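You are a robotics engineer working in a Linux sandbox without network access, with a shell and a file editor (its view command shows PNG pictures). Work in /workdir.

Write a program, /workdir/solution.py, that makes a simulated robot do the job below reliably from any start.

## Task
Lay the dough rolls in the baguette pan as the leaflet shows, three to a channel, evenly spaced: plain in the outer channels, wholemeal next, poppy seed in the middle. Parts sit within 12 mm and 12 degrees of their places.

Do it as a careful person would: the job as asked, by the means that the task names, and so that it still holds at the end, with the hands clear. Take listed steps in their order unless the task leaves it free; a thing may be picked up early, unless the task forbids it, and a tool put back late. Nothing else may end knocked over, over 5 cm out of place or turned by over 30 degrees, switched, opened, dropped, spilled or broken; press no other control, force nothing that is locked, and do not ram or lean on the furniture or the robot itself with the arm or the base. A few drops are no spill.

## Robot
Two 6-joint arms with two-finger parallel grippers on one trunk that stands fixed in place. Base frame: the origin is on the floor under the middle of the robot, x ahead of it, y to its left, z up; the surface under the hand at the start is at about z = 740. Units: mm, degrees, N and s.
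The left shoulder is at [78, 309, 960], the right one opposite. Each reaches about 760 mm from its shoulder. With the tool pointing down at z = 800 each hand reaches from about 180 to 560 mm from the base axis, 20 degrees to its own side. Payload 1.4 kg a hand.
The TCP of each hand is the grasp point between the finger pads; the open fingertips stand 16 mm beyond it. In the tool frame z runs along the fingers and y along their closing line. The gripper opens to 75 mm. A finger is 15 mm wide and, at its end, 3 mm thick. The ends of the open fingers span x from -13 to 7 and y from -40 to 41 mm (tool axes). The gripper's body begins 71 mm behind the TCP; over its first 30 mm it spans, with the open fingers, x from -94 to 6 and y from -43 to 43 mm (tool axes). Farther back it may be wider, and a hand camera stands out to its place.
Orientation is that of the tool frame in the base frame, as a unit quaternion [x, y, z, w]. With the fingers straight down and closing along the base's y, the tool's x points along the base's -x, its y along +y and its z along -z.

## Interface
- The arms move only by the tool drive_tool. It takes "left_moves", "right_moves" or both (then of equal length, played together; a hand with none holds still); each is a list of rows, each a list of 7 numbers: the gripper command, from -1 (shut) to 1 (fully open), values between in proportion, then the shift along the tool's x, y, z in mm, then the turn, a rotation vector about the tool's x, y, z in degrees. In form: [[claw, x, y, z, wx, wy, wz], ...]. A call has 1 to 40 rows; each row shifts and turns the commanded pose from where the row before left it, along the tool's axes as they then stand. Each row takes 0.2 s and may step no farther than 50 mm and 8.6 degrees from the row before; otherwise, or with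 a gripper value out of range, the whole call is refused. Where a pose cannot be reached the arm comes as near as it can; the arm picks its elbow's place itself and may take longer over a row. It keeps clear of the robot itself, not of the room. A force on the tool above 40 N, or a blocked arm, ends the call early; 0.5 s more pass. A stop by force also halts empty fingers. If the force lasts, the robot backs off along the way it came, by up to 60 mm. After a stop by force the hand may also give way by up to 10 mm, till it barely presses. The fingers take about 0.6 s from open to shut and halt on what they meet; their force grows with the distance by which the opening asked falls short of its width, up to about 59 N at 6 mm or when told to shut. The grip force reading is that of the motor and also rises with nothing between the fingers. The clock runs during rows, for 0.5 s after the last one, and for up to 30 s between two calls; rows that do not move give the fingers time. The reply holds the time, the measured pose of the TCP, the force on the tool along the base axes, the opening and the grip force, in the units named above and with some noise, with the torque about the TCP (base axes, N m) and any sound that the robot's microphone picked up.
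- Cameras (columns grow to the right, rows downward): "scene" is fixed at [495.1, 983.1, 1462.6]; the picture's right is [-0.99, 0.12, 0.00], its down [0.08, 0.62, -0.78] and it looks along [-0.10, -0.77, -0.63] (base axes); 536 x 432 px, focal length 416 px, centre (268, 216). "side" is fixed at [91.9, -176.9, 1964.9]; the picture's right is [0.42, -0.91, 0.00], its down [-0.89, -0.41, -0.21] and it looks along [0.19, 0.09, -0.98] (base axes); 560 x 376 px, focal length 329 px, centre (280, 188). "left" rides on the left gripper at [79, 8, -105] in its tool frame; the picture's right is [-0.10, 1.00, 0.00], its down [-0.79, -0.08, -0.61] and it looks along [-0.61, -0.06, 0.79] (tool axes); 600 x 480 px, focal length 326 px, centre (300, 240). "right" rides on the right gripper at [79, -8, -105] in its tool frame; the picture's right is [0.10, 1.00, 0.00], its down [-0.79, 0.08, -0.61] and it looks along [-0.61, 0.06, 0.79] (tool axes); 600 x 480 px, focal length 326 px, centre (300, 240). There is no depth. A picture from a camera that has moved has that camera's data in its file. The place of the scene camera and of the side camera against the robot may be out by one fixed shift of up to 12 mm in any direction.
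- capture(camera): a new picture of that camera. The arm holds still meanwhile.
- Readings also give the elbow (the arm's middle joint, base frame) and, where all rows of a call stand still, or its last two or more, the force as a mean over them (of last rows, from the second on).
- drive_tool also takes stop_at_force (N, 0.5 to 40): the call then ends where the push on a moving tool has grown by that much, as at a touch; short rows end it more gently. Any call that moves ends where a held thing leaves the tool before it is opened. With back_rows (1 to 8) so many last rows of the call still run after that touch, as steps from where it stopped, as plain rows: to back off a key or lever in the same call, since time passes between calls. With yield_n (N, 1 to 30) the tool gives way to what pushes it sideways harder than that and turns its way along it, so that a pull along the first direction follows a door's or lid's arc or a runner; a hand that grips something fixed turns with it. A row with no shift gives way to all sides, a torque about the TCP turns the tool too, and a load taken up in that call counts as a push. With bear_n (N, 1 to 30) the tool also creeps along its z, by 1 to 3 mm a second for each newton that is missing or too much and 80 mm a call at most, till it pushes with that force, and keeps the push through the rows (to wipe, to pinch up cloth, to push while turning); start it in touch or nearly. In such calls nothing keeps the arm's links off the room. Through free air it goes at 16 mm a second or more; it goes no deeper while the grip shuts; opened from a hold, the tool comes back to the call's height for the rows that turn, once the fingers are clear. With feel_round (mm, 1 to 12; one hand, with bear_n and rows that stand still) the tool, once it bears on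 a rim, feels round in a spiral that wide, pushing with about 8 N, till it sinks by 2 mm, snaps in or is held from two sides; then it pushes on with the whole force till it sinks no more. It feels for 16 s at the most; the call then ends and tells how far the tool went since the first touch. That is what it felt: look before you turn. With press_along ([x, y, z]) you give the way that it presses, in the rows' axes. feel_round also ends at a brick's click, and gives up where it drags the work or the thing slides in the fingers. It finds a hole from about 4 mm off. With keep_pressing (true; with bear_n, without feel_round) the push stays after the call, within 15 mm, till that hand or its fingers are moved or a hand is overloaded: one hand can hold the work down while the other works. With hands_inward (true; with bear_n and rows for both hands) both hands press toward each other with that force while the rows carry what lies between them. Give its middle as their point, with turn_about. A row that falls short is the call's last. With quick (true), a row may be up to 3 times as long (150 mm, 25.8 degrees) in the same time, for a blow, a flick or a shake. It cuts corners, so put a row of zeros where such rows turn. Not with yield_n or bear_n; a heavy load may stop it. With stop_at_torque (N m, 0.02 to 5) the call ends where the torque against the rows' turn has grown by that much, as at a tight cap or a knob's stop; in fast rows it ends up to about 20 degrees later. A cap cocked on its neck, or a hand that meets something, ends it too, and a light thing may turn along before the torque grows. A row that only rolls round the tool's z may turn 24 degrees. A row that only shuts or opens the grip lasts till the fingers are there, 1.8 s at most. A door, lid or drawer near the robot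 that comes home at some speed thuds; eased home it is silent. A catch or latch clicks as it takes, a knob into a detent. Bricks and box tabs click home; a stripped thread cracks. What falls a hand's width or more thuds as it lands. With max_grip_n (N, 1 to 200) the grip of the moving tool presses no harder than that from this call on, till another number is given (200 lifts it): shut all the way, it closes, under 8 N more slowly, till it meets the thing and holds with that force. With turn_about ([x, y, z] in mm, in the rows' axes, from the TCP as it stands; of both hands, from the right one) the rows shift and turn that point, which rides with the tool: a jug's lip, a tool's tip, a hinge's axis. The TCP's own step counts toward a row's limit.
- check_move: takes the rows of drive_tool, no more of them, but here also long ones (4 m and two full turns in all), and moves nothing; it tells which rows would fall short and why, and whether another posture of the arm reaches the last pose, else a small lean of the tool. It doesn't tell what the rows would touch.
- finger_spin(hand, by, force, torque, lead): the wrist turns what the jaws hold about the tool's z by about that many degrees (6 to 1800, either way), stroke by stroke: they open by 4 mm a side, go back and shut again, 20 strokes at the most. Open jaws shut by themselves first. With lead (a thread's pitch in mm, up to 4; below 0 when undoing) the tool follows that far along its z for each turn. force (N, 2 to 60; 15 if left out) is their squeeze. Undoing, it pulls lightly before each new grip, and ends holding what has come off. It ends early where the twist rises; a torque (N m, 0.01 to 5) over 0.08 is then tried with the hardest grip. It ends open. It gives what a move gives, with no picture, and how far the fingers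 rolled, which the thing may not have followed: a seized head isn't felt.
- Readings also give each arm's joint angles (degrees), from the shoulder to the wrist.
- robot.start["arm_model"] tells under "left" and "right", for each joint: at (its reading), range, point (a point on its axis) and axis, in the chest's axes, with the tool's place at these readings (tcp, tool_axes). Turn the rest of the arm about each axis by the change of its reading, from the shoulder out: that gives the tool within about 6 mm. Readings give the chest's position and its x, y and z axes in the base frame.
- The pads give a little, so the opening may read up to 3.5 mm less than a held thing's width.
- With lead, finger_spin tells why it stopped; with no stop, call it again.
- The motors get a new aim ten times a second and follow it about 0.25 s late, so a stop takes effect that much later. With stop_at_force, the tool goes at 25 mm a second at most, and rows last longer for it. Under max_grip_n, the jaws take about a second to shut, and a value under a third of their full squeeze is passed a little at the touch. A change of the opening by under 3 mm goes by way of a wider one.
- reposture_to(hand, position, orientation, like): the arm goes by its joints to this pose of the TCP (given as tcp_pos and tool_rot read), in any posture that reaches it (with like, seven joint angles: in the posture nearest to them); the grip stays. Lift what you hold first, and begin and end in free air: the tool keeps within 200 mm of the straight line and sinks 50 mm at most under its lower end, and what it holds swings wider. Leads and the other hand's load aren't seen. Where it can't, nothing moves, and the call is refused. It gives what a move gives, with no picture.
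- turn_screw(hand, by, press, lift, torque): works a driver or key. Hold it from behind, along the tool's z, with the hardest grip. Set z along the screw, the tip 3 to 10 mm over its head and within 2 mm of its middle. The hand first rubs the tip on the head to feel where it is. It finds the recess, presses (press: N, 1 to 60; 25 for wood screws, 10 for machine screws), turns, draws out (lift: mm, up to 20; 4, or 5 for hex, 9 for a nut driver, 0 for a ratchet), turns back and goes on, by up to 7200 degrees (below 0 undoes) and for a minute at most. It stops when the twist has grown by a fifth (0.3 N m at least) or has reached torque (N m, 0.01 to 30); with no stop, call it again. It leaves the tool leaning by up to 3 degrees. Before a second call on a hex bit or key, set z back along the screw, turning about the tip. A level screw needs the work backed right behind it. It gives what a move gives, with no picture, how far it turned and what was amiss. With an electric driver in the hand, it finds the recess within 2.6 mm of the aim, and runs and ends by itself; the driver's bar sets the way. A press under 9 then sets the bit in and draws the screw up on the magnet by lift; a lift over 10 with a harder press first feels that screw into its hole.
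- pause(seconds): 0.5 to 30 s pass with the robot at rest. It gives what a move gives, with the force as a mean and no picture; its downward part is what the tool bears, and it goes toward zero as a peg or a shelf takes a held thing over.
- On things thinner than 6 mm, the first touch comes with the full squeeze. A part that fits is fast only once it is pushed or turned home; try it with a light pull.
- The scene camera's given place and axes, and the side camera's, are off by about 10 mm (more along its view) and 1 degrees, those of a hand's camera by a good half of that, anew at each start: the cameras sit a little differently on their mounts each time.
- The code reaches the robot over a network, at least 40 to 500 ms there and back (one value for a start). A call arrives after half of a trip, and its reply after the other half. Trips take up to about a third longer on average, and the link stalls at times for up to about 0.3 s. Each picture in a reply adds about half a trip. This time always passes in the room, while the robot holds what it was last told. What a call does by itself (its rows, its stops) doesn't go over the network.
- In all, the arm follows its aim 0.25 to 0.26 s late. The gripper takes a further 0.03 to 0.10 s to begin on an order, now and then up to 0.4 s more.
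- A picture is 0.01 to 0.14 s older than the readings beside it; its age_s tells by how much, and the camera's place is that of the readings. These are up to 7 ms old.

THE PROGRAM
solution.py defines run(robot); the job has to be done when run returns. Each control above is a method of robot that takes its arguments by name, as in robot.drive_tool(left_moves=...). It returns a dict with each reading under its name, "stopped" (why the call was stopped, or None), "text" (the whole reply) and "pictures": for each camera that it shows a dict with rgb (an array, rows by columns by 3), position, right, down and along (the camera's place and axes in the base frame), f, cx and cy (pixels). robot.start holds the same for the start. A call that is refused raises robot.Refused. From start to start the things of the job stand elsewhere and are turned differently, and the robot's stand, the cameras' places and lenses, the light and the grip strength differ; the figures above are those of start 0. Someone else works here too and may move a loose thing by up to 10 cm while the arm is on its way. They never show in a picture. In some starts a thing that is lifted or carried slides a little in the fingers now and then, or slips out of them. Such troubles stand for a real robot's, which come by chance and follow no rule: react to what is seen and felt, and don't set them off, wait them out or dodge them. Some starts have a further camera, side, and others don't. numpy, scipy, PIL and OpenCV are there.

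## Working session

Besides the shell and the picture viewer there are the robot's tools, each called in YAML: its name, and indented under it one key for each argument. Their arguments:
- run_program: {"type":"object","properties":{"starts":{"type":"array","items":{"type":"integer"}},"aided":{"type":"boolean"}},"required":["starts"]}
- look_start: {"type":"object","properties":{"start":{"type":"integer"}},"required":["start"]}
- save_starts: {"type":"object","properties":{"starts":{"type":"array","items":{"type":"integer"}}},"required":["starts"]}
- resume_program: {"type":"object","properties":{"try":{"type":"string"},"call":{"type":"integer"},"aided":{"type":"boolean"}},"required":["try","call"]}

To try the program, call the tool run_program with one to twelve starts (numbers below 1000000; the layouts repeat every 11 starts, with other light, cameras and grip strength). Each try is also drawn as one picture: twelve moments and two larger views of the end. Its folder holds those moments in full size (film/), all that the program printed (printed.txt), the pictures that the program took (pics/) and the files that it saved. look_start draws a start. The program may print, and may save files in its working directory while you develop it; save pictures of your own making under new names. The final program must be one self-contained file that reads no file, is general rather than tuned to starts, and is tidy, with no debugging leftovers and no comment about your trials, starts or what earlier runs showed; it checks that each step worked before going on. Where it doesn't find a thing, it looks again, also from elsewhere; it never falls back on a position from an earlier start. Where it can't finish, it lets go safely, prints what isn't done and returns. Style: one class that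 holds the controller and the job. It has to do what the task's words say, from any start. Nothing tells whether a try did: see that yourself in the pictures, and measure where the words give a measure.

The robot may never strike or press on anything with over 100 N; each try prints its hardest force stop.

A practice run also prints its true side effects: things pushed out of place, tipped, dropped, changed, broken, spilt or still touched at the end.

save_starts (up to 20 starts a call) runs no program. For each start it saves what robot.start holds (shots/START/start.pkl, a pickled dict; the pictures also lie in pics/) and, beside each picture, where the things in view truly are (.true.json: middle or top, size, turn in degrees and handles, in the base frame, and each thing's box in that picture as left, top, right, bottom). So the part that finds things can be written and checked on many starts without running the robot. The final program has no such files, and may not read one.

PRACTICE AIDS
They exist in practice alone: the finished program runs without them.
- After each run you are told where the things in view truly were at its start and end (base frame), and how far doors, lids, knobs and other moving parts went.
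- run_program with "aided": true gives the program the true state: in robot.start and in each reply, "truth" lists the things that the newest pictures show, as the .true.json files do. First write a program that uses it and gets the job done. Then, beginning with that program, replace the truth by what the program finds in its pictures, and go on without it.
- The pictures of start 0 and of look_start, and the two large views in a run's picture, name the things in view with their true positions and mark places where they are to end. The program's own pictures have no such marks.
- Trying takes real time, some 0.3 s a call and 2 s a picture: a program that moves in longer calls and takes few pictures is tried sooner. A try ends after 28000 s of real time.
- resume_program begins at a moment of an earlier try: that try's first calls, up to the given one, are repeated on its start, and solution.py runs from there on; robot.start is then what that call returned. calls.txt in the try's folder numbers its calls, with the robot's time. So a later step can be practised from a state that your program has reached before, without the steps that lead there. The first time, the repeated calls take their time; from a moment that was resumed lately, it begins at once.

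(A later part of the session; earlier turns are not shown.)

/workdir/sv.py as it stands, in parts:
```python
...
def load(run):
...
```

```bash
cd /workdir && cat src/c5.py src/c6.py
```

```text
    # ---- Planning.

    def places(self):
        """The places in the pan, in the leaflet's order: channel by channel, from the far side."""
        pan = self.pose_of(self.pan)
        return [SimpleNamespace(number=number, channel=channel, along=along, kind=RECIPE[channel],
                                pose=pan @ shift((2 - channel) * CHANNEL, along, PAN_FLOOR + ROLL_FLAT) @ spin(Z, np.pi / 2))
                for number, (channel, along) in enumerate(product(range(len(RECIPE)), PLACES_ALONG))]

    def sits_in(self, roll, place, lenient):
        along, across, up, yaw, pitch, _ = values_of(np.linalg.inv(place.pose) @ self.level_pose(roll))
        slack = 1.4 if lenient or roll.tries >= 3 else 1.05
        return (roll.kind == place.kind and np.linalg.norm([along, across, up]) < 8 * slack
                and np.hypot(wrapped(yaw, np.pi), pitch) < 8 * slack * DEG
                and chance_near(roll.belief, 0, 12.5 * DEG) > 0.5)

    def still_to_do(self, lenient=False):
        """The rolls that are not in a place, and the places without their roll."""
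        rolls, places = self.lying(), []
        for place in self.places():
            there = [roll for roll in rolls if self.sits_in(roll, place, lenient)][:1]
            rolls = without(rolls, there)
            places += [] if there else [place]
        return rolls, places

    def grips_on(self, hand, roll, heights, depth, least):
        """The ways to take hold of a roll that the arm can reach: tool poses in the roll's level frame, with costs."""
        along, pitch, lean, flip = grid(np.r_[span(48, 9), -55, 55, -61, 61], span(64, 17) * DEG, span(60, 31) * DEG,
                                        [0, np.pi]).T
        level, gaps = self.level_pose(roll), 2 * ROLL_WIDE * girth(along)
        poses = shift(along) @ spin(X, lean) @ pointing_down(flip, 0, pitch) @ shift(z=depth - FINGERTIP)
        lack = np.maximum(-room_above(heights, level @ poses, fingertips(gaps - PAD_GIVE)), 0)
        shallower = lack / np.maximum(-(level @ poses)[:, Z, Z], 0.1)
        poses = poses @ shift(z=-shallower)
        joints = self.joints_for(hand, level @ poses)
        costs = (slant_cost(level @ poses) + strain_cost(joints) + (along / 24) ** 2 + (shallower / 2.5) ** 2
                 + self.rng.uniform(0, 1.5 * roll.tries + 0.01, len(along)))
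        keep = np.isfinite(costs) & (depth - shallower > least)
        return SimpleNamespace(poses=poses[keep], costs=costs[keep], gaps=gaps[keep], depths=depth - shallower[keep])

    def way_in(self, hand, poses, gaps, heights, slides=0.0):
        """The cost of coming down along the fingers to so far above each pose; infinite where there is no room."""
        way, points = poses[:, None] @ shift(z=[0, -12, -26, -45, -HOVER]), gripper_points(np.reshape(gaps, (-1, 1)))
        way[..., Z, 3] = np.maximum(way[..., Z, 3], (poses[:, Z, 3] + slides)[:, None])
        joints = self.joints_for(hand, way)
        reachable, joints = joint_margin(joints).min(1) > DEG, np.nan_to_num(joints)
        rooms, guard = room_above(heights, self.tool(hand, joints), points), self.body_room(hand, joints, points).min(1)
        # On its way the hand may sag by a centimetre.
        costs = (8 * ramp(guard, 10, 0) ** 2 + stretch_cost(joints).mean(1)
                 + 20 * ramp(rooms[:, 2:].min(1), 16, 2))
        return np.where(reachable & (np.minimum(rooms.min(1), guard) > -0.5), costs, np.inf)

    def best_release(self, hand, holds, gap, targets, costs, heights):
        """The cheapest way to let go of a roll, held in one of these ways, at one of these targets."""
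        hold, target = np.nonzero(np.isfinite(costs))
        poses = targets[target] @ holds[hold]
        costs = costs[hold, target] + slant_cost(poses)
        order = np.argsort(costs)[:6000]
        costs[order] += strain_cost(self.joints_for(hand, poses[order]))
        order = order[np.argsort(costs[order])]
        best, tips = None, fingertips(gap)
        for chunk in np.array_split(order, np.arange(50, 900, 50))[:-1]:
            chunk = chunk[costs[chunk] < (best.cost if best else np.inf)]
            if not len(chunk):
                break
            drops = np.maximum(-room_above(heights, poses[chunk], tips), 0)
            ways = self.way_in(hand, shift(z=drops + 1 + OPENING / 2) @ poses[chunk], gap + OPENING, heights)
            # Let go above the ground by leaning fingers, a roll runs down the lower one.
            leaning = ramp(np.abs(poses[chunk, Z, Y]), 0.3, 0.6)
            totals = np.where(drops < 11, costs[chunk] + ways + (drops / 4) ** 2 + drops * (0.25 + 6 * leaning), np.inf)
            i = totals.argmin()
            if totals[i] < (best.cost if best else np.inf):
                best = SimpleNamespace(cost=totals[i], hold=hold[chunk[i]], target=target[chunk[i]],
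                                       pose=shift(z=drops[i]) @ poses[chunk[i]])
        return best

    def targets_for(self, hand, roll, place, holds):
        """Poses for a roll in a place, or on this hand's board if there is none, and their costs for each hold."""
        if place:
            flip, tilt = grid([0, np.pi], span(6, 9) * DEG).T
            targets = place.pose @ spin(Z, flip) @ spin(X, tilt)
            poses = targets @ holds[:, None]
            # The lower of two leaning fingers keeps the roll up on one flank, from where it will roll back a little.
            lean, facing = poses[..., X, Z] / DEG, -poses[..., Y, X] * (np.sign(place.along) or SIDES[hand])
            return targets, ((targets[:, X, Z] / DEG - 0.3 * lean) / 1.5) ** 2 + (lean / 4.5) ** 2 + 2 * (facing < 0)
        board = self.pose_of(self.boards[hand])
        x, yaw = grid(span(BOARD_HALF[X] - 45, 27), np.arange(12) * np.pi / 6).T
        spots = board @ shift(x, 0, BOARD_TOP + ROLL_FLAT + 1) @ spin(Z, yaw)
        free = np.min([roll_gap(spots, self.pose_of(other)) for other in self.lying(but=roll)] + [x * 0 + 70], axis=0)
        fits = (free > 16) & (np.abs(x) + ROLL_HALF * np.abs(np.cos(yaw)) < BOARD_HALF[X] - 30)
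        costs = np.where(fits, ((70 - free) / 20) ** 2 + ((spots[:, X, 3] - HANDY_X) / 70) ** 2 + np.sin(yaw) ** 2, np.inf)
        tilts = TILTS[::2]
        turns = tilts - TILTS[roll.belief.argmax()]
        costs = costs[:, None] + righting_cost(roll.belief, turns) + facing_cost(roll.belief, turns, spots)
        best = np.argsort(costs, axis=0)[:12]
        targets = (spots[best] @ spin(X, tilts)).reshape(-1, 4, 4)
        return targets, np.tile(np.take_along_axis(costs, best, 0).ravel(), (len(holds), 1))

    def plan(self, roll, place=None, tow=None):
        """The cheapest way to take a roll to a place, to tow it by a given shift, or else to take it to the board."""
        hand = self.nearer_hand(self.pose_of(roll), *([place.pose] if place else []))
        heights, level, tilt = self.obstacles(self.lying(but=roll)), self.level_pose(roll), self.mean[roll.block, TILT]
        depth = SHALLOW + 1.5 * roll.slips + 0.7 * min(self.arms[hand].slips, 3)
        grips = self.grips_on(hand, roll, heights, min(depth, DEEP) if place else DEEP,
                              ENOUGH_TO_LIFT if tow is None else ENOUGH_TO_TOW)
        holds, ground = spin(X, -tilt) @ grips.poses, self.obstacles([])
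        if place:
            fitting = (np.abs(grips.poses[:, X, 3]) < 45) & (np.abs(holds[:, Z, Y]) < 0.62)
            outlook = np.where(fitting, slant_cost(holds) + (holds[:, Z, Y] / DEG / 7) ** 2, np.inf)
        elif tow is None:
            turns = span(96, 25) * DEG
            outlook = slant_cost(spin(X, turns)[:, None] @ grips.poses) + righting_cost(roll.belief, turns)[:, None]
            outlook = np.where(np.abs(grips.poses[:, X, 3]) < 50, outlook.min(0), np.inf)
        else:
            outlook = np.zeros(len(holds))
        order, best = np.argsort(grips.costs + outlook)[:1500], None
        for chunk in np.array_split(order, np.arange(40, len(order), 40)):
            chunk = chunk[grips.costs[chunk] + outlook[chunk] < (best.cost - 1 if best else np.inf)]
            if not len(chunk):
                break
            for spare, extra in ((19, 0), (11, 2)):
                gaps, poses = grips.gaps[chunk] + spare, level @ grips.poses[chunk]
                # Open fingers may come to stand on a channel's flanks or, leaning, on the ground; they slide as they shut.
                leaning = ramp(np.abs(poses[:, Z, Y]), 0.15, 0.5)
                most = 8 if self.in_pan(roll) else 11 * leaning + 6 * (tow is not None)
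                slides = np.clip(-room_above(ground, poses, fingertips(gaps)), 0, most)
                ways = self.way_in(hand, poses, gaps, heights, slides) + slides / 4
                clear = np.isfinite(ways)
                if not clear.any():
                    continue
                targets, costs = (self.targets_for(hand, roll, place, holds[chunk[clear]]) if tow is None
                                  else ((tow @ self.pose_of(roll))[None], 0))
                costs = costs + (grips.costs[chunk] + ways + extra)[clear, None]
                release = self.best_release(hand, holds[chunk[clear]], 34, targets, costs, heights)
                if release and (not best or release.cost < best.cost):
                    i = np.flatnonzero(clear)[release.hold]
                    best = SimpleNamespace(hand=hand, roll=roll, place=place, tow=tow, cost=release.cost, gap=gaps[i], release=release.pose,
                                           grip=grips.poses[chunk[i]], depth=grips.depths[chunk[i]], slide=slides[i])
                if clear.all():
                    break
        return best

    def plan_tow(self, roll):
        """A plan to draw a roll nearer, if it lies far out and the way is free."""
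        pose = self.pose_of(roll)
        way = (SHOULDER * [1, SIDES[self.nearer_hand(pose)], 1] - pose[:3, 3])[:2]
        tow = shift(*TOW * way / np.linalg.norm(way), BOARD_TOP)
        free = all(roll_gap(tow @ pose, self.pose_of(other)) > 12 for other in self.lying(but=roll))
        return self.plan(roll, tow=tow) if free and np.linalg.norm(way) > HANDY_REACH else None

    def tilt_known(self, roll):
        """Whether a roll's tilt is sure enough; less will do for one that is in hand or has been handled often."""
        sure = np.interp(roll.tries, [3, 8], [0.92, 0.4]) - 0.12 * bool(without([roll], self.lying()))
        return chance_near(roll.belief, TILTS[roll.belief.argmax()], 9 * DEG) > sure or roll.tries >= RIGHTING_TRIES

    def ready(self, roll):
        """Whether a roll is known to lie near enough to upright to go straight into the pan."""
        return self.tilt_known(roll) and abs(TILTS[roll.belief.argmax()]) < 20 * DEG

    def pairings(self, rolls, places):
        """Which roll goes to which place: each hand on its own side, awkward rolls last, far ones first.

        A roll that has been laid on the middle of a board is in the way there and comes first. One that
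        makes no headway waits till the others have made room."""
        costs, stuck = np.full((len(rolls), len(places)), 1e6), []
        for i, roll in enumerate(rolls):
            start = self.pose_of(roll)
            shoulder = SHOULDER * [1, SIDES[self.nearer_hand(start)], 1]
            central = abs(start[X, 3] - HANDY_X) < 150
            stuck.append(roll.tries >= (6 if central else 3) and not self.ready(roll))
            awkward = not self.ready(roll) or start[X, 3] > 690
            haste = start[X, 3] / 500 + (1 if central and 0 < roll.tries < 6 else -3 * awkward - roll.tries / 2)
            for j, place in enumerate(places):
                stretch = max(np.linalg.norm((place.pose[:3, 3] - shoulder)[:2]) - 500, 0)
                if roll.kind == place.kind:
                    costs[i, j] = (((place.pose - start)[Y, 3] / 100) ** 2 + (stretch / 60) ** 2
                                   + (haste + 40) * place.channel - 50 * (roll_gap(start, place.pose) < -10))
        pairs = sorted(zip(*linear_sum_assignment(costs)), key=lambda pair: (stuck[pair[0]], pair[1]))
        return [(rolls[i], places[j]) for i, j in pairs if costs[i, j] < 1e6]

    def step_for(self, roll, place):
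        """The next step in getting a roll to a place: a plan, a roll to study, or None."""
        for other in self.lying(but=roll):
            if roll_gap(place.pose, self.pose_of(other)) < 0 or lies_on(self.pose_of(other), self.pose_of(roll)):
                return self.plan(other) if other.tries < MOST_TRIES else None
        handy = not self.in_pan(roll) and self.mean[roll.block, X] < HANDY_REACH and self.rest_of(roll)[2]
        if not self.tilt_known(roll) and roll.looks < (MOST_LOOKS if handy else 1):
            return SimpleNamespace(roll=roll, hand=None)
        plans = [self.plan(roll, place)] if self.ready(roll) else [None]
        # A roll that can only be taken at a slant is better laid on the middle of the board first.
        awkward = not roll.tries and abs(self.mean[roll.block, X] - HANDY_X) > 190
        if (not plans[0] or plans[0].cost > (9 if awkward else 22)) and not (self.ready(roll) and roll.restings >= 2):
            plans.append(self.plan(roll) or self.plan_tow(roll))
            if all(plans):
                plans[1].cost += 25 * bool(roll.tries) - 8 * awkward
        return min(filter(None, plans), key=lambda plan: plan.cost, default=None)

    def next_step(self):
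        """The next thing to do for the rolls that are known, or None."""
        for roll in self.rolls:
            if roll.doubted and roll.looks < MOST_LOOKS:
                return SimpleNamespace(roll=roll, hand=None)
        rolls, places = self.still_to_do()
        pairs = self.pairings([roll for roll in rolls if roll.tries < MOST_TRIES], places)
        steps = (self.step_for(*pair) for pair in pairs)
        studies = (SimpleNamespace(roll=roll, hand=None) for roll, _ in pairs if roll.looks < MOST_LOOKS)
        return next(filter(None, steps), None) or next(studies, None)

    # ---- Handling rolls.

    def holds(self, hand):
        return 16 < self.reply[hand + "_finger_gap"] < 42

    def carry_out(self, plan):
        hand = plan.hand
        plan.roll.tries += 1
        plan.roll.restings += not plan.place and self.ready(plan.roll) and not self.in_pan(plan.roll)
        if plan.slide:
            self.loosen(self.boards[hand], spreads([3, 1.5, 0], [0.4, 0, 0]))
        if not self.grasp(plan):
            return
        if plan.tow is not None:
            self.tow(hand, plan.tow)
            return
        self.back_off(hand)
        if self.check_hold(hand):
            self.put(hand, plan.place)

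    def tow(self, hand, way):
        """Draws the held roll nearer, with the fingertips lifted over the board's edge on the way."""
        start = self.tool(hand)
        for pose in (shift(z=2 * BOARD_TOP) @ start, shift(z=BOARD_TOP) @ way @ start, way @ start):
            self.line(hand, pose, 10)
        self.let_go(hand)

    def grasp(self, plan):
        """Takes hold of a roll; False, with the hand open and clear, if that did not work."""
        hand, roll, arm = plan.hand, plan.roll, self.arms[plan.hand]
        arm.gap = plan.gap

        def beside(back):
            return self.level_pose(roll) @ plan.grip @ shift(z=-back)

        if not self.travel(hand, self.joints_for(hand, beside(HOVER))):
            return self.withdraw(hand)
        self.look(hand)
        if without([roll], self.rolls):
            return False
        arrived = self.line(hand, beside(32))
        self.look(hand)
        leeway = max(plan.depth + 3.8, plan.slide / 2, 2)
        if without([roll], self.rolls) or not arrived or not self.ease_to(hand, beside(0), plan.slide, leeway):
            return self.withdraw(hand)
        self.set_gap(hand, 0.0)
        if not self.holds(hand):
            roll.slips += 1
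            self.set_gap(hand, plan.gap)
            return self.withdraw(hand, roll)
        x, _, z, yaw, pitch, tilt = values_of(np.linalg.inv(self.tool(hand)) @ self.pose_of(roll))
        self.set_block(roll.block, [x, 0, z, np.round(yaw / np.pi) * np.pi, pitch, tilt],
                       spreads([2, 0.5, 2], [2, 4, 0.01]))
        arm.held, arm.first_gap, arm.taken_at = roll, self.reply[hand + "_finger_gap"], self.tool(hand)
        return True

    def withdraw(self, hand, touched=None):
        self.back_off(hand)
        if touched:
            self.loosen(touched, spreads([3, 3, 1], [3, 1, 0]))
        self.look(hand)
        return False

    def loosen(self, thing, spread):
        index = np.arange(6) + 6 * thing.block
        self.cov[index, index] += spread ** 2

    def check_hold(self, hand):
        """Measures how the roll lies in the fingers; False if it has slipped out."""
        arm = self.arms[hand]
        roll = arm.held
        if self.holds(hand):
            self.loosen(roll, spreads([5, 0.2, 2], [0.5, 6, 0]))
            self.look(hand)
            self.feel_tilt(hand)
            return True
        arm.held, arm.slips, roll.looks, roll.slips = None, arm.slips + 1, 0, roll.slips + 1
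        self.lose(roll, self.tool(hand)[:3, 3], False)
        self.set_gap(hand, 75.0)
        self.look(hand, search=True)
        return False

    def feel_tilt(self, hand):
        """Doubts the held roll's tilt if the fingers have closed farther than they should on it."""
        arm, gap = self.arms[hand], self.reply[hand + "_finger_gap"]
        roll, hold = arm.held, np.linalg.inv(self.pose_of(arm.held))
        square = abs(hold[X, 3]) < 16 and abs(hold[Z, Y]) < 0.13
        if square and arm.first_gap < UPRIGHT_GAP and self.tilt_known(roll):
            roll.belief = roll.belief - 12 * (np.abs(wrapped(TILTS - TILTS[roll.belief.argmax()], np.pi)) < 9 * DEG)
            roll.belief = np.maximum(roll.belief, roll.belief.max() - 3)
        elif gap < max(arm.first_gap - 0.7, UPRIGHT_GAP * square) and self.tilt_known(roll):
            roll.belief = tilt_prior(TILTS[roll.belief.argmax()], 9 * DEG, 0.02)

    def release_plan(self, hand, place):
        """Where to let go of the held roll: in its place, else on the board, else where it was taken from."""
        arm = self.arms[hand]
        holds = np.linalg.inv(self.pose_of(arm.held))[None]
        for goal in (place, None) if place and self.tilt_known(arm.held) else (None,):
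            targets, costs = self.targets_for(hand, arm.held, goal and self.places()[goal.number], holds)
            release = self.best_release(hand, holds, self.reply[hand + "_finger_gap"], targets, costs, self.obstacles(self.lying()))
            if release:
                release.place = goal
                return release
        return SimpleNamespace(pose=shift(z=4) @ arm.taken_at, place=None)

    def put(self, hand, place):
        """Lays the held roll down, after a last look from just above at how it lies in the fingers."""
        release, seated = self.release_plan(hand, place), False
        for last_chance in (False, False, False, False, True):
            if self.holds(hand) and self.miss(hand, release.pose @ shift(z=-40)) > 45:
                self.travel(hand, self.joints_for(hand, release.pose @ shift(z=-HOVER)))
            arrived = self.holds(hand) and self.line(hand, release.pose @ shift(z=-40))
            if not self.check_hold(hand):
                return
            anew = self.release_plan(hand, release.place)
            steady = arrived and np.abs(step_between(release.pose, anew.pose)).max() < 12
            if steady or last_chance:
                gap = self.reply[hand + "_finger_gap"]
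                down = self.ease_to(hand, (anew if steady else release).pose)
                seated = down and steady and anew.place and self.seat(hand, anew.pose)
                if down or last_chance or self.reply[hand + "_finger_gap"] < gap - 3:
                    break
                self.unseen += 5 * self.around(release.pose[:3, 3])
                anew = self.release_plan(hand, None)
            release = anew
            self.back_off(hand)
        self.let_go(hand, seated)

    def seat(self, hand, pose):
        """Rocks the held roll sideways under a light push, so that it sinks to the middle of its channel.

        Let go against one flank, it would roll down that and end up tilted."""
        x, y, _ = self.pose_of(self.pan)[:3, :1] * [0, 3.5, -3.5, 2.5, -2.5, 0]
        return self.drive(hand, self.joints_for(hand, shift(x, y, -5) @ pose), 4)

    def let_go(self, hand, seated=False):
        """Opens the fingers a little, draws back and looks at how the roll has come to lie."""
        arm = self.arms[hand]
        roll = arm.held
        if not self.holds(hand):
            self.back_off(hand)
            self.check_hold(hand)
            return
        values = values_of(self.tool(hand) @ self.pose_of(roll))
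        gap = self.reply[hand + "_finger_gap"]
        if seated:
            self.set_gap(hand, gap + 5)
        arm.gap = gap + OPENING
        self.line(hand, shift(z=3) @ self.tool(hand))
        arm.held, roll.looks = None, 0
        roll.belief = settled(roll.belief, values[TILT] - TILTS[roll.belief.argmax()], abs(self.tool(hand)[Z, Y]))
        self.mean[roll.block] = values
        z, pitch, _ = self.rest_of(roll)
        self.set_block(roll.block, [*values[:2], z, values[YAW], pitch, TILTS[roll.belief.argmax()]],
                       spreads([3, 3, 1], [3, 1.5, 0.01]))
        self.back_off(hand)
        self.look(hand)

    # ---- The job.

    def make_room(self):
        """Slides the pan outward a little if its near channel lies too close under the robot for a hand."""
        farthest = self.mean[self.pan.block, X] + MOST_SLIDE
        for _ in range(3):
            way = min(NEAREST_CHANNEL - self.places()[-1].pose[X, 3], farthest - self.mean[self.pan.block, X])
            if way > 5:
                self.slide_pan(self.nearer_hand(self.pose_of(self.pan)), way)

    def slide_pan(self, hand, way):
        """Sets the shut fingers into a channel, pushes the pan along by its flank and measures where it has got to."""
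        def fingers_at(across, height):
            return (self.pose_of(self.pan) @ shift(across, 0, height + FINGERTIP)
                    @ pointing_down(-SIDES[hand] * np.pi / 2))

        self.arms[hand].gap = 1.0
        if not self.travel(hand, self.joints_for(hand, fingers_at(5, 20 + HOVER))):
            return
        self.look(hand)
        if self.ease_to(hand, fingers_at(5, 17)):
            moved, height = 0.0, 6.0
            for across in np.arange(25, 130, 7):
                pushed = self.drive(hand, [self.joints_for(hand, fingers_at(across, height))], 4)
                x, _, z, _ = np.linalg.inv(self.pose_of(self.pan)) @ self.tool(hand) @ [0, 0, FINGERTIP, 1]
                moved = max(x - z - FLANK_FOOT - FINGER_GIVE, 0)
                if not pushed or moved > way - 4 or z > PAN_RAIL or abs(self.reply[hand + "_force"][X]) > 25:
                    break
                # The soft arm lets the fingers ride up the flank.
                height = np.clip(height - 0.6 * (z - 18), -12, height)
            self.mean[self.pan.block, X] += moved
            self.drive(hand, [self.joints_for(hand, fingers_at(10, 26))], 8)
            self.loosen(self.pan, spreads([7, 3, 0], [1, 0, 0]))
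        self.back_off(hand)
        for name, (*posture, gap) in product(SIDES, STATIONS[1:3]):
            self.arms[name].gap = gap
            self.travel(name, inverse(name, station(name, *posture)))
            self.look(name)

    def inspect(self):
        """Looks at every place in the pan once more."""
        points = np.array([place.pose[:3, 3] for place in self.places()])
        left = np.ones(len(points))
        for _ in range(7):
            if left.max() < 0.5:
                break
            self.look_from_best(lambda view, eyes: self.sight_quality(view, eyes, points, 65) @ left)
            left *= 1 - self.sight_quality(self.last_view, self.last_view.eye, points, 55)

    def fill_pan(self):
        """Looks for missing rolls for a while, does what can be done, and ends after an inspection finds no more."""
        inspected, patience = False, 8
        for _ in range(MOST_STEPS):
            step = None if patience and self.missing() else self.next_step()
            if step and step.hand:
                hopes, inspected = self.hopes().sum(), False
                self.carry_out(step)
                patience = 4 * (self.hopes().sum() > hopes)
            elif step:
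                self.study(step.roll)
            elif patience and self.missing():
                patience -= 1
                self.seek_rolls()
            elif self.searches < MOST_SEARCHES and self.missing():
                for roll in self.lost if self.searches % 8 == 0 else []:
                    self.suspect(roll)
                self.searches += 1
                self.seek_rolls()
            elif not inspected:
                self.inspect()
                inspected = True
            else:
                break

    def clear_away(self, hand):
        """Lays down a roll that is still in the fingers and takes the hand clear."""
        if self.arms[hand].held:
            self.put(hand, None)
        self.park(hand)

    def run(self):
        troubles = (self.robot.Refused, ArithmeticError, ValueError)
        try:
            if self.survey():
                self.make_room()
                self.fill_pan()
        except troubles as trouble:
            print("Stopped early:", trouble)
        for hand in sorted(SIDES, key=lambda name: not self.arms[name].held):
            with suppress(*troubles):
                self.clear_away(hand)
        places = self.still_to_do(lenient=True)[1] if self.pan else None
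        if places is None:
            print("Not done: the pan was not found.")
        elif places:
            print("Not done: no roll lies right in", ", ".join(
                f"channel {place.channel + 1} at {place.along:.0f} mm" for place in places))
        elif any(roll.tries >= RIGHTING_TRIES for roll in self.rolls):
            print("All rolls lie in their places, but one of them may not be upright.")
        else:
            print("All rolls lie in their places.")


def run(robot):
    Baker(robot).run()
```

```bash
cd /workdir && cat src/dev.py; cat lk.py; cat kd.py; cat snap.py; cat sm.py
```

```text
# ======== development harness
import pickle as _pickle, time as _time, traceback as _tb
np.set_printoptions(precision=1, suppress=True, linewidth=200)
TRACE = []; LIMIT = [380]
class Enough(BaseException): pass
class Logged:
    def __init__(self, robot):
        self._r = robot; self.Refused = robot.Refused; self.start = robot.start; self.log = [('start', {}, robot.start)]
        self.truth = robot.start.get('truth', []); self.pics = 0
    def __getattr__(self, name):
        def call(**kw):
            try: r = getattr(self._r, name)(**kw)
            except self.Refused as e:
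                self.log.append((name, kw, {'refused': str(e)})); TRACE.append(f'   REFUSED {name} {e}'); raise
            self.log.append((name, kw, {**r, 'pictures': {c: {**p, 'rgb': None} for c, p in r.get('pictures', {}).items()}}))
            if self.pics > LIMIT[0]: raise Enough()
            if name == 'capture': self.truth = r.get('truth', []); self.pics += 1
            if r.get('stopped') or 'out of reach' in r['text']:
                TRACE.append(f"   STOP call {len(self.log)-1} {r['stopped']} " + ' '.join(l for l in r['text'].split('\n') if 'reach' in l)[:200])
            elif 'sound' in r['text'] or 'heard' in r['text']:
                TRACE.append('   SOUND ' + ' '.join(l for l in r['text'].split('\n') if 'sound' in l or 'heard' in l)[:100])
            return r
        return call
def _axis(t): return np.array(t['centre'], float) - [0, 0, 1.7 * np.cos(t['tilt'] * DEG)]
def _vs(B, roll):
    arm = [h for h, a in B.arms.items() if a.held is roll]
    pose = (B.tool(arm[0]) if arm else np.eye(4)) @ B.pose_of(roll); m = values_of(pose)
    tilt = '' if roll.belief is None else f' t{m[5]/DEG:.0f}({chance_near(roll.belief, TILTS[roll.belief.argmax()], 9*DEG):.2f})'
    s = f'{roll.kind[:2]}{m[:3].round()} y{m[3]/DEG:.0f} p{m[4]/DEG:.0f}{tilt}'
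    T = [t for t in B.robot.truth if 'roll' in t['name']]
    if T:
        t = min(T, key=lambda t: np.linalg.norm(_axis(t) - m[:3]))
        s += f" |err{m[:3]-_axis(t)} y{wrapped(m[3]-t['yaw']*DEG, np.pi)/DEG:.0f} T{t['tilt']}"
    return s
def _say(B, text): TRACE.append(f"{B.reply['time']:6.1f} c{len(B.robot.log)-1} p{B.robot.pics} {text}")
def _wrap(name, before=None, after=None):
    f = getattr(Baker, name, None)
    if f is None: return
    def g(self, *a, **k):
        if before: before(self, *a, **k)
        t0 = _time.process_time(); r = f(self, *a, **k); self.took = _time.process_time() - t0
        if after: after(self, r, *a, **k)
        return r
    setattr(Baker, name, g)
def _map(B, r, *a):
    if not r: return _say(B, 'map failed')
    p = [t for t in B.robot.start.get('truth', []) if 'pan' in t['name']]
    _say(B, f'map pan {B.mean[B.pan.block,:2]} y{B.mean[B.pan.block,3]/DEG:.1f} true {p[0]["centre"] if p else ""} rolls {len(B.rolls)}')
def _tool(B, hand):
    t = B.tool(hand); return f'{t[:3,3]} lean{np.arcsin(t[Z,Y])/DEG:.0f} pitch{np.arcsin(t[Z,X])/DEG:.0f}'
def _step(B, s, *a):
    if not s: _say(B, f'no step ({B.took:.0f}s); rolls {len(B.rolls)} todo {[p.number for p in B.still_to_do()[1]]}')
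    elif not s.hand: _say(B, f'STUDY {_vs(B, s.roll)} ({B.took:.0f}s)')
    else:
        g = B.level_pose(s.roll) @ s.grip
        _say(B, f"PLAN {s.hand} {_vs(B, s.roll)} -> {s.place.number if s.place else 'board' if s.tow is None else 'tow'} try{s.roll.tries} cost{s.cost:.1f} s{s.grip[X,3]:.0f} lean{np.arcsin(g[Z,Y])/DEG:.0f} pitch{np.arcsin(g[Z,X])/DEG:.0f} depth{s.depth:.1f} gap{s.gap:.0f} slide{s.slide:.0f} elbow{B.joints_for(s.hand, g)[2]/DEG:.0f} ({B.took:.0f}s)")
def _look(B, view, hand, *a, **k):
    S = getattr(view, 'sights', []); near = min(B.rolls, key=lambda r: -1 if r is B.arms[hand].held else 1e9 if any(r is x.held for x in B.arms.values()) else np.linalg.norm(B.mean[r.block,:3] - B.tool(hand)[:3,3]), default=None)
    f = ' '.join(f'{s.thing.kind[:2]}{s.found.mean()*100:.0f}' + ('?' if getattr(s.thing, 'doubted', 0) else '') + ('*' if s.thing is near else '') for s in S)
    _say(B, f"  look {hand[0]} n{len(B.rolls)} [{f}] {_vs(B, near) if near else ''}")
def _forget(B, t):
    if any(t is r for r in B.rolls) and B.pan: _say(B, f'  forget {_vs(B, t)}')
_wrap('map_table', after=_map); _wrap('next_step', after=_step); _wrap('look', after=_look); _wrap('forget', before=_forget)
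_wrap('ease_to', after=lambda B, r, hand, pose, *a, **k: _say(B, f"  ease {r} miss{B.tool(hand)[:3,3]-pose[:3,3]} {_tool(B, hand)} F{np.array(B.reply[hand+'_force'])}"))
_wrap('set_gap', after=lambda B, r, hand, gap: _say(B, f"  gap {gap:.0f} -> {r}"))
_wrap('grasp', after=lambda B, r, plan: _say(B, f"  pick {r} gap {B.reply[plan.hand+'_finger_gap']}"))
_wrap('seek_rolls', before=lambda B: _say(B, 'seek'))
_wrap('slide_pan', after=lambda B, r, *a: _say(B, f'slid {a} pan {B.mean[B.pan.block,:2]} y{B.mean[B.pan.block,3]/DEG:.1f} true {[(t["name"], t["centre"], t["yaw"]) for t in B.robot.truth if "roll" not in t["name"]]}'))
def _modes(b):
    c = chances(b); out = []
    for _ in range(3):
        i = np.argmax([c[np.abs(wrapped(TILTS - t)) < 13 * DEG].sum() + c[j] for j, t in enumerate(TILTS)]); m = np.abs(wrapped(TILTS - TILTS[i])) < 13 * DEG
        if c[m].sum() > 0.02: out.append(f'{TILTS[i]/DEG:.0f}:{c[m].sum():.2f}')
        c = c * ~m
    return ' '.join(out)
def _studied(B, r, roll):
    if without([roll], B.rolls): return
    e = (np.linalg.inv(B.level_pose(roll)) @ B.last_view.eye)[:3, 3]; s = [s for s in B.last_view.sights if s.thing is roll]
    _say(B, f"  studied from {np.arctan2(-e[1], e[2])/DEG:.0f} r{np.linalg.norm(e):.0f} found {s[0].found.mean() if s else 0:.2f} share {s[0].share if s else 0:.2f} -> {_modes(roll.belief)} | {_vs(B, roll).split('|')[-1]}")
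_wrap('study', after=_studied)
def _guard(name):
    f = getattr(Baker, name)
    def g(self, *a):
        try: return f(self, *a)
        except Exception: TRACE.append(_tb.format_exc()); raise
    setattr(Baker, name, g)
for _n in ('survey', 'make_room', 'fill_pan', 'clear_away'): _guard(_n)
def _true_roll(B, p): return min((t for t in B.reply.get('truth', []) if 'roll' in t['name']), key=lambda t: np.linalg.norm(np.array(t['centre']) - p), default=None)
def _state(B, hand, tag):
    t = _true_roll(B, B.tool(hand)[:3, 3])
    if t: _say(B, f"  {tag} T{t['tilt']} at {t['centre']} tool {B.tool(hand)[:3,3]} F{np.array(B.reply[hand+'_force'])}")
_wrap('seat', before=lambda B, hand, pose: _state(B, hand, 'seat0'), after=lambda B, r, hand, pose: _state(B, hand, 'seat1'))
_wrap('drive', after=lambda B, r, hand, goals, *a, **k: _state(B, hand, 'pressed') if a == (4,) else None)
_wrap('back_off', before=lambda B, hand: _state(B, hand, 'back') if not B.arms[hand].held else None)
_wrap('inspect', before=lambda B: _say(B, 'inspect'))
def _table(B):
    out = []; pan = getattr(B.robot, 'true_pan', None)
    for place in B.places():
        R = [r for r in B.rolls if np.linalg.norm((B.pose_of(r) - place.pose)[:2, 3]) < 40]
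        if R: out.append(f"{place.number}:{(B.pose_of(R[0]) - place.pose)[:2, 3]}")
    _say(B, 'estimated offsets ' + ' '.join(out))
def run(robot):
    L = Logged(robot); B = Baker(L); run.B = B
    try: B.run()
    except Enough: print('picture limit')
    except Exception: TRACE.append(_tb.format_exc()); print(_tb.format_exc()[-900:])
    if B.pan: _table(B)
    if type(robot).__name__ != 'Replay':
        _pickle.dump(L.log, open('log.pkl', 'wb')); open('trace.txt', 'w').write('\n'.join(TRACE) + '\n')
"""restores the state before a look and repeats the look with the present code"""
exec(open('off.py').read())
from replay import files
import copy
class Looks:
    def __init__(s,run):
        s.run=run; run='runs/'+run; s.L=pickle.load(open(run+'/log.pkl','rb')); s.S=pickle.load(open(run+'/snaps.pkl','rb')); s.F=files(run)
        s.base=Baker(SimpleNamespace(start=s.L[0][2]))
    def restore(s,c):
        st,search=copy.deepcopy(s.S[c]); B=copy.copy(s.base); B.__dict__.update(st); B.rng=np.random.default_rng(0)
        for h in SIDES: B.arms[h].open_view=s.base.arms[h].open_view; B.arms[h].__dict__.setdefault('slips',0)
        if isinstance(B.boards,list): B.boards=dict(zip(SIDES,B.boards))
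        for r in B.rolls+B.lost:
            for k,v in dict(restings=0,strikes=0,slips=0,old_belief=None,last_yaw=0,unseen=np.zeros(len(SPOTS))).items(): r.__dict__.setdefault(k,v)
        h=s.L[c][1]['camera']; B.reply=[l[2] for l in s.L[:c] if 'left_tcp_pos' in l[2]][-1]
        B.snap=lambda hand:B.view_from(h,dict(s.L[c][2]['pictures'][h],rgb=cv2.imread(s.F[c])[...,::-1].copy()))
        B.robot=SimpleNamespace(pause=lambda **k:B.reply)
        return B,h,search
    def truth(s,c,B,roll):
        pose=B.pose_of(roll)
        for h,a in B.arms.items():
            if a.held is roll: pose=B.tool(h)@pose
        T=[t for t in s.L[c][2]['truth'] if 'roll' in t['name']]
        if not T: return None,np.full(3,999.)
        t=min(T,key=lambda t:np.linalg.norm(axis_of(t)-pose[:3,3])); return t,pose[:3,3]-axis_of(t)
def crop(v,sight,size=260,K=1):
    x,y=(sight.pixels[:,2].mean(0)*K).astype(int); return np.pad(draw(v,[sight],K),((size//2,)*2,(size//2,)*2,(0,0)))[y:y+size,x:x+size]
exec(open('lk.py').read())
from multiprocessing import Pool
def feats(view,pose):
    pixels, visible = in_sight(view, carry(pose, grid(span(52, 53), span(6, 7), [0])).reshape(53, 7, 3))
    rings = sample(view.rgb, pixels)[visible.all(1)]
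    if len(rings) < 15: return None
    light, colour = rings.mean(-1), np.median(rings, axis=(0, 1))
    speckle = np.median(np.abs(light[3:] - light[:-3])) / (light.mean() + 10)
    return speckle, warmth_of(colour) + 0.25 * redness_of(colour) - 0.05 * np.log((colour.mean() + 1) / view.grey), len(rings), colour, view.grey
def one(run):
    K=Looks(run); rows=[]
    for c in sorted(K.S):
        if c>=len(K.L) or K.L[c][0]!='capture': continue
        B,h,search=K.restore(c); v=B.snap(h); B.drift(h,v.joints); B.review=lambda *a:None
        for s in B.measure(v):
            r=s.thing
            if r.kind not in KINDS or without([r],B.lying()) or len(s.found)<18 or s.range>450: continue
            t,e=K.truth(c,B,r)
            if t is None or np.linalg.norm(e)>6: continue
            f=feats(v,B.pose_of(r))
            if f: rows.append(dict(run=run,c=c,kind=kind_of(t),f=f,eye=(np.linalg.inv(B.level_pose(r))@v.eye)[:3,3],share=s.share,found=s.found.mean(),pan=B.in_pan(r),at=t['centre']))
    return rows
if __name__=='__main__':
    runs=[p.split('/')[1] for p in sorted(glob.glob('runs/0[23][1-9]*/snaps.pkl')) if p[5:8]>='025']
    with Pool(2) as p: R=sum(p.map(one,runs,1),[])
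    pickle.dump(R,open('kd.pkl','wb')); print(len(R))
from replay import *
exec(open('snapfn.py').read())
run='runs/'+sys.argv[1]; G={}; exec(compile(open(run+'/solution.py').read(),'sol','exec'),G); look=G['Baker'].look; S={}
def spy(B,hand,search=False):
    S[len(B.robot.log)]=(_snapshot(B),search); return look(B,hand,search)
G['Baker'].look=spy; G['Baker'].run=lambda B:(B.survey() and (B.make_room(),B.fill_pan()))
try: G['run'](Replay(run))
except Done: pass
pickle.dump(S,open(run+'/snaps.pkl','wb')); print(run,len(S))
"""sm.py RUN... : outcome of runs"""
import pickle,sys,glob,re,numpy as np
from tr import split
for run in sorted(sum((glob.glob(f'runs/{a}*') for a in sys.argv[1:]),[])):
    T=open(run+'/trace.txt').read().split('\n'); print('==',run,T[-2][:18],'plans',sum('PLAN' in l for l in T),'studies',sum('STUDY' in l for l in T),'seeks',sum(' seek' in l for l in T),'forget',sum('forget' in l for l in T),open(run+'/printed.txt').read().strip()[-200:])
    out=[]
    for l in T:
        l=re.sub(r'\s+',' ',l).replace('[ ','[').replace('. ',' ').replace('.]',']')
        l=re.sub(r'^ ?[\d.]+ (c\d+) p\d+',r'\1',l); l=re.sub(r' \(\d+s\)','',l)
        if re.search('PLAN',l) and re.search('board|try[1-9]',l) or re.search('STOP|SOUND|REFUSED|forget|ease False|pick False|no step|Error|map |slid',l): out.append(l[:170].replace('; the commanded pose is now the measured one',''))
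    print('\n'.join(out[:45]))
```

```bash
cd /workdir && cat > kd2.py <<'E'
import pickle,numpy as np
R=pickle.load(open('kd.pkl','rb'))
def seen(f,m):
    sp,br=f[:2]
    if sp>0.08-m: return 'poppy' if sp>0.08+m else None
    return 'wholemeal' if br>0.068+m else 'plain' if br<0.068-m else None
for r in R:
    e=r['eye']; r['range']=np.linalg.norm(e); r['el']=np.degrees(np.arcsin(e[2]/r['range'])); r['ax']=np.degrees(np.arcsin(abs(e[0])/r['range']))
    r['s0']=seen(r['f'],0); r['s1']=seen(r['f'],0.018)
print(set(r['kind'] for r in R))
for lo,hi in ((0,20),(20,30),(30,40),(40,50),(50,60),(60,90)):
    S=[r for r in R if lo<=r['el']<hi]
    print('el',lo,hi,len(S),'wrong0',sum(r['s0']!=r['kind'] for r in S),'wrong1',sum(r['s1'] not in(None,r['kind']) for r in S),'none',sum(r['s1'] is None for r in S))
for lo,hi in ((0,20),(20,30),(30,40),(40,50),(50,60),(60,90)):
    S=[r for r in R if lo<=r['ax']<hi]
    print('ax',lo,hi,len(S),'wrong0',sum(r['s0']!=r['kind'] for r in S),'wrong1',sum(r['s1'] not in(None,r['kind']) for r in S),'none',sum(r['s1'] is None for r in S))
for r in R:
    if r['s1'] not in (None,r['kind']): print(r['run'],r['c'],r['kind'],r['s1'],'sp%.3f br%.3f n%d'%r['f'][:3],r['f'][3].round(),'g%.0f'%r['f'][4],'r%.0f el%.0f ax%.0f sh%.2f f%.2f'%(r['range'],r['el'],r['ax'],r['share'],r['found']),r['pan'])
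E
python3 kd2.py
```

```text
{'wholemeal', 'plain', 'poppy'}
el 0 20 128 wrong0 20 wrong1 11 none 27
el 20 30 267 wrong0 11 wrong1 6 none 15
el 30 40 316 wrong0 5 wrong1 3 none 7
el 40 50 663 wrong0 1 wrong1 0 none 14
el 50 60 877 wrong0 1 wrong1 1 none 4
el 60 90 1267 wrong0 0 wrong1 0 none 2
ax 0 20 1622 wrong0 14 wrong1 6 none 22
ax 20 30 1049 wrong0 3 wrong1 2 none 9
ax 30 40 415 wrong0 5 wrong1 1 none 19
ax 40 50 216 wrong0 2 wrong1 1 none 6
ax 50 60 121 wrong0 1 wrong1 1 none 4
ax 60 90 95 wrong0 13 wrong1 10 none 9
025_start12 118 poppy plain sp0.057 br-0.075 n53 [223. 232. 231.] g79 r305 el13 ax64 sh1.00 f0.61 False
025_start12 166 poppy plain sp0.029 br-0.067 n49 [236. 244. 244.] g92 r348 el20 ax66 sh0.73 f0.84 False
025_start12 188 poppy plain sp0.048 br0.031 n53 [91. 86. 83.] g83 r224 el4 ax86 sh1.00 f0.22 False
025_start12 507 wholemeal plain sp0.010 br0.032 n53 [197. 182. 129.] g73 r326 el57 ax24 sh0.83 f0.94 True
031_start10 169 wholemeal poppy sp0.112 br0.190 n16 [48. 37. 25.] g54 r165 el32 ax58 sh0.51 f1.00 False
031_start7 203 plain wholemeal sp0.028 br0.097 n53 [98. 86. 68.] g101 r211 el18 ax14 sh0.62 f0.94 False
031_start7 207 plain wholemeal sp0.025 br0.101 n53 [94. 81. 65.] g80 r233 el19 ax21 sh0.67 f0.95 False
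031_start7 211 plain wholemeal sp0.034 br0.090 n53 [96. 86. 70.] g108 r185 el23 ax18 sh0.92 f0.83 False
031_start7 237 plain wholemeal sp0.011 br0.088 n53 [129. 114.  93.] g117 r155 el23 ax19 sh1.00 f0.99 False
031_start7 243 plain wholemeal sp0.011 br0.110 n53 [113.  97.  78.] g106 r153 el21 ax4 sh1.00 f0.92 False
036_start21 619 plain wholemeal sp0.013 br0.103 n53 [113.  98.  78.] g101 r349 el24 ax40 sh0.65 f0.75 True
036_start34 45 plain wholemeal sp0.019 br0.103 n53 [123. 107.  89.] g117 r208 el32 ax11 sh0.88 f0.87 False
036_start34 97 plain wholemeal sp0.014 br0.094 n53 [132. 116.  96.] g121 r193 el36 ax14 sh1.00 f0.95 False
036_start34 371 plain wholemeal sp0.014 br0.096 n31 [118. 100.  78.] g69 r252 el28 ax34 sh0.72 f0.75 False
036_start34 420 wholemeal plain sp0.029 br0.036 n53 [99. 90. 81.] g57 r362 el5 ax77 sh1.00 f0.16 False
036_start34 448 wholemeal plain sp0.037 br0.036 n53 [139. 123. 104.] g47 r238 el17 ax73 sh1.00 f0.70 False
036_start34 456 wholemeal plain sp0.049 br0.050 n53 [104.  92.  80.] g51 r203 el11 ax79 sh1.00 f0.52 False
036_start34 462 wholemeal plain sp0.033 br0.038 n53 [145. 129. 108.] g52 r237 el16 ax74 sh1.00 f0.73 False
036_start34 571 wholemeal plain sp0.038 br0.045 n53 [148. 129. 108.] g49 r236 el17 ax72 sh1.00 f0.75 False
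036_start34 575 wholemeal plain sp0.038 br0.009 n53 [167. 152. 135.] g51 r229 el16 ax73 sh1.00 f0.76 False
036_start34 598 wholemeal plain sp0.052 br-0.058 n53 [169. 168. 161.] g45 r246 el21 ax69 sh1.00 f0.32 False
```

```bash
cd /workdir && cat crop.py | head -40; grep -n "" runs/036_start18/trace.txt | sed -n '/ c24[0-9] /,/ c30[0-9] /p' | cut -c1-230 | head -60
```

```text
"""crop.py RUN x y CALL... : crops round the true roll nearest x,y"""
exec(open('off.py').read())
from replay import files
def crops(run,x,y,calls):
    run='runs/'+run; L=pickle.load(open(run+'/log.pkl','rb')); F=files(run); out=[]
    for c in calls:
        c=min(F,key=lambda i:abs(i-c-.1)); n,k,r=L[c]; p=dict(r['pictures'][k['camera']],rgb=cv2.imread(F[c])[...,::-1].copy()); v=view_of(p)
        t=min((t for t in r['truth'] if 'roll' in t['name']),key=lambda t:np.hypot(t['centre'][0]-x,t['centre'][1]-y))
        P=project(v,carry(np.linalg.inv(v.eye)@shift(*t['centre'])@spin(Z,t['yaw']*DEG),grid([-95,95],[-25,25],[0]))); (l,tp),(rr,b)=P.min(0),P.max(0); cx,cy=(l+rr)/2,(tp+b)/2; h=max(rr-l,b-tp)*.6+5
        M=np.array([[250/h,0,250-cx*250/h],[0,250/h,250-cy*250/h]]); im=cv2.warpAffine(p['rgb'][...,::-1],M,(500,500),flags=cv2.INTER_CUBIC)
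        cv2.putText(im,f"c{c} T{t['tilt']}",(5,20),0,.7,(0,0,255),2); out.append(im)
    return out
if __name__=='__main__':
    out=[]
    for a in ' '.join(sys.argv[1:]).split(','):
        a=a.split(); out+=crops(a[0],float(a[1]),float(a[2]),map(int,a[3:]))
    out+=[out[0]*0]*(-len(out)%4); cv2.imwrite('crop.png',cv2.resize(np.vstack([np.hstack(out[i:i+4]) for i in range(0,len(out),4)]),None,fx=.55,fy=.55,interpolation=cv2.INTER_AREA))
151: 489.7 c241 p66   look r n15 [fi89 po75* wh100 pl92 pl83 pa80] po[380. -97. 759.] y-90 p-0 t0(0.96) |err[-1. -1.  0.] y1 T2
152: 489.7 c241 p66 PLAN left po[697. 536. 754.] y85 p3 t0(0.18) |err[-1.9 -2.2 -0.3] y-1 T21 -> tow try0 cost18.7 s-66 lean24 pitch12 depth-1.7 gap44 slide4 elbow35 (1s)
153: 500.7 c244 p67   look l n15 [fi87 po74* pa91 bo83] po[697. 536. 754.] y85 p2 t-0(0.18) |err[-1.8 -2.1 -0.3] y-1 T21
154: 502.8 c246 p68   look l n15 [fi92 po73* pa100 bo94] po[697. 536. 754.] y85 p2 t0(0.18) |err[-1.6 -2.  -0.4] y-1 T21
155: 507.5 c249 p68   ease True miss[ 2.7 -1.2  5.6] [687.7 470.5 777.9] lean25 pitch12 F[-9.3 -2.6  3. ]
156:   STOP call 250 stopped in row 2 (left hand): the held thing left the tool; the commanded pose is now the measured one 
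157: 512.0 c252 p68   gap 0 -> 0.3
158: 513.4 c253 p68   gap 44 -> 43.7
159: 513.4 c253 p68   back T1 at [701.0, 544.0, 755.0] tool [697.2 472.1 780.9] F[ 4.2 -0.6  0.5]
160: 516.7 c255 p69   look l n15 [fi89 po53* pa18 bo0] po[699. 536. 754.] y84 p2 t0(0.18) |err[-2.3 -8.2  0.8] y-15 T1
161: 516.7 c255 p69   pick False gap 43.8
162: 516.7 c255 p69 PLAN left po[699. 536. 754.] y84 p2 t0(0.18) |err[-2.3 -8.2  0.8] y-15 T1 -> tow try1 cost18.2 s-61 lean28 pitch-2 depth1.7 gap44 slide8 elbow35 (1s)
163: 519.8 c257 p70   look l n15 [fi92 po55* wh57 pa100 bo100] po[698. 536. 754.] y84 p2 t0(0.18) |err[-3.2 -8.1  0.7] y-15 T1
164: 521.9 c259 p71   look l n15 [fi92 po67* pa100 bo100] po[698. 536. 754.] y84 p2 t-0(0.18) |err[-3.3 -8.1  0.7] y-15 T1
165: 525.4 c261 p71   ease True miss[0.4 4.8 7.2] [685.7 481.2 776.4] lean29 pitch-2 F[-8.3 -1.2  4.9]
166: 528.8 c262 p71   gap 0 -> 0.1
167: 530.2 c263 p71   gap 44 -> 43.7
168: 530.2 c263 p71   back T3 at [709.0, 546.0, 755.0] tool [698.8 478.3 773.8] F[4.  1.4 3. ]
169: 532.7 c265 p72   look l n15 [fi87 po38?* wh100 pa90 bo100] po[696. 536. 754.] y85 p2 t0(0.18) |err[-13.   -9.8   0.5] y-16 T3
170: 532.7 c265 p72   pick False gap 43.7
171: 532.7 c265 p72 STUDY po[696. 536. 754.] y85 p2 t0(0.18) |err[-13.   -9.8   0.5] y-16 T3 (0s)
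172: 535.2 c267 p73   look l n15 [fi92 po49* bo100] po[696. 537. 754.] y85 p2 t0(0.19) |err[-13.2  -9.1   0.5] y-16 T3
173: 535.2 c267 p73   studied from -36 r271 found 0.49 share 1.00 -> 144:0.40 0:0.19 -44:0.10 | err[-13.2  -9.1   0.5] y-16 T3
174: 535.2 c267 p73 PLAN left po[696. 537. 754.] y85 p2 t0(0.19) |err[-13.2  -9.1   0.5] y-16 T3 -> tow try2 cost19.5 s-66 lean28 pitch12 depth-0.6 gap44 slide7 elbow49 (1s)
175: 538.2 c269 p74   look l n15 [fi89 po39?* pa100 bo82] po[696. 537. 754.] y85 p2 t0(0.19) |err[-13.3  -9.1   0.6] y-16 T3
176: 540.5 c271 p75   look l n15 [fi92 po36?* pa100 bo88] po[696. 537. 754.] y85 p2 t-0(0.19) |err[-13.3  -9.    0.6] y-16 T3
177: 545.2 c274 p75   ease True miss[ 4.2 -1.8  8.7] [687.  471.2 779.5] lean29 pitch12 F[-8.4 -2.6  3.9]
178: 548.8 c275 p75   gap 0 -> 0.4
179: 550.3 c276 p75   gap 44 -> 43.7
180: 550.3 c276 p75   back T3 at [709.0, 546.0, 755.0] tool [692.  474.6 779.5] F[-0.6 -0.9  3.6]
181: 552.7 c278 p76   look l n15 [fi89 po30?* pa10 bo0] po[695. 536. 754.] y86 p3 t0(0.19) |err[-13.5  -9.5   0.6] y-15 T3
182: 552.7 c278 p76   pick False gap 43.8
183: 552.7 c278 p76 STUDY po[695. 536. 754.] y86 p3 t0(0.19) |err[-13.5  -9.5   0.6] y-15 T3 (0s)
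184: 555.3 c280 p77   look l n15 [fi92 po43* bo100] po[696. 537. 754.] y86 p2 t0(0.19) |err[-13.3  -9.4   0.7] y-15 T3
185: 555.3 c280 p77   studied from -26 r310 found 0.43 share 1.00 -> 144:0.40 0:0.19 -44:0.10 | err[-13.3  -9.4   0.7] y-15 T3
186: 555.3 c280 p77 PLAN left wh[353. 552. 765.] y94 p0 t0(0.99) |err[ 3.3 -0.8  0.2] y-0 T3 -> 9 try0 cost0.4 s-0 lean0 pitch0 depth-1.2 gap55 slide0 elbow93 (0s)
187: 561.6 c282 p78   look l n15 [fi86 wh100* pl100 bo34] wh[353. 552. 765.] y94 p0 t0(0.99) |err[ 3.2 -0.8  0.2] y-0 T3
188: 563.8 c284 p79   look l n15 [fi92 wh100* pl100 bo38] wh[353. 552. 766.] y94 p0 t-0(0.99) |err[ 3.2 -0.8  0.2] y-0 T3
189: 569.8 c288 p79   ease True miss[0.4 0.4 1.3] [353.5 552.7 784. ] lean0 pitch0 F[-0.4 -1.6 -2.2]
190: 572.4 c289 p79   gap 0 -> 32.4
191: 572.4 c289 p79   pick True gap 32.4
192: 574.5 c291 p80   look l n15 [fi86 wh100* pl100 bo43] wh[354. 551. 836.] y94 p0 t1(0.99) |err[ 3.6 -1.6  1.5] y-0 T2
193: 579.8 c294 p81   look l n15 [fi81 wh98* po70 wh76 pa78 bo75] wh[294. 288. 796.] y90 p-0 t2(0.99) |err[ 0.3 -0.3 -0.8] y0 T2
194: 584.6 c297 p81   ease True miss[ 0.3  0.9 -0.7] [301.2 285.5 776.3] lean-0 pitch-0 F[2.7 1.3 4.4]
195: 584.6 c297 p81   seat0 T4 at [301.0, 287.0, 761.0] tool [301.2 285.5 776.3] F[2.7 1.3 4.4]
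196: 589.2 c298 p81   pressed T5 at [301.0, 286.0, 761.0] tool [301.6 285.  775.7] F[-4.7  2.1  8. ]
197: 589.2 c298 p81   seat1 T5 at [301.0, 286.0, 761.0] tool [301.6 285.  775.7] F[-4.7  2.1  8. ]
198: 590.3 c299 p81   gap 37 -> 37.3
199: 591.5 c300 p81   back T5 at [301.0, 286.0, 761.0] tool [303.  283.6 776.1] F[ 1.4 -0.5 -3.3]
```

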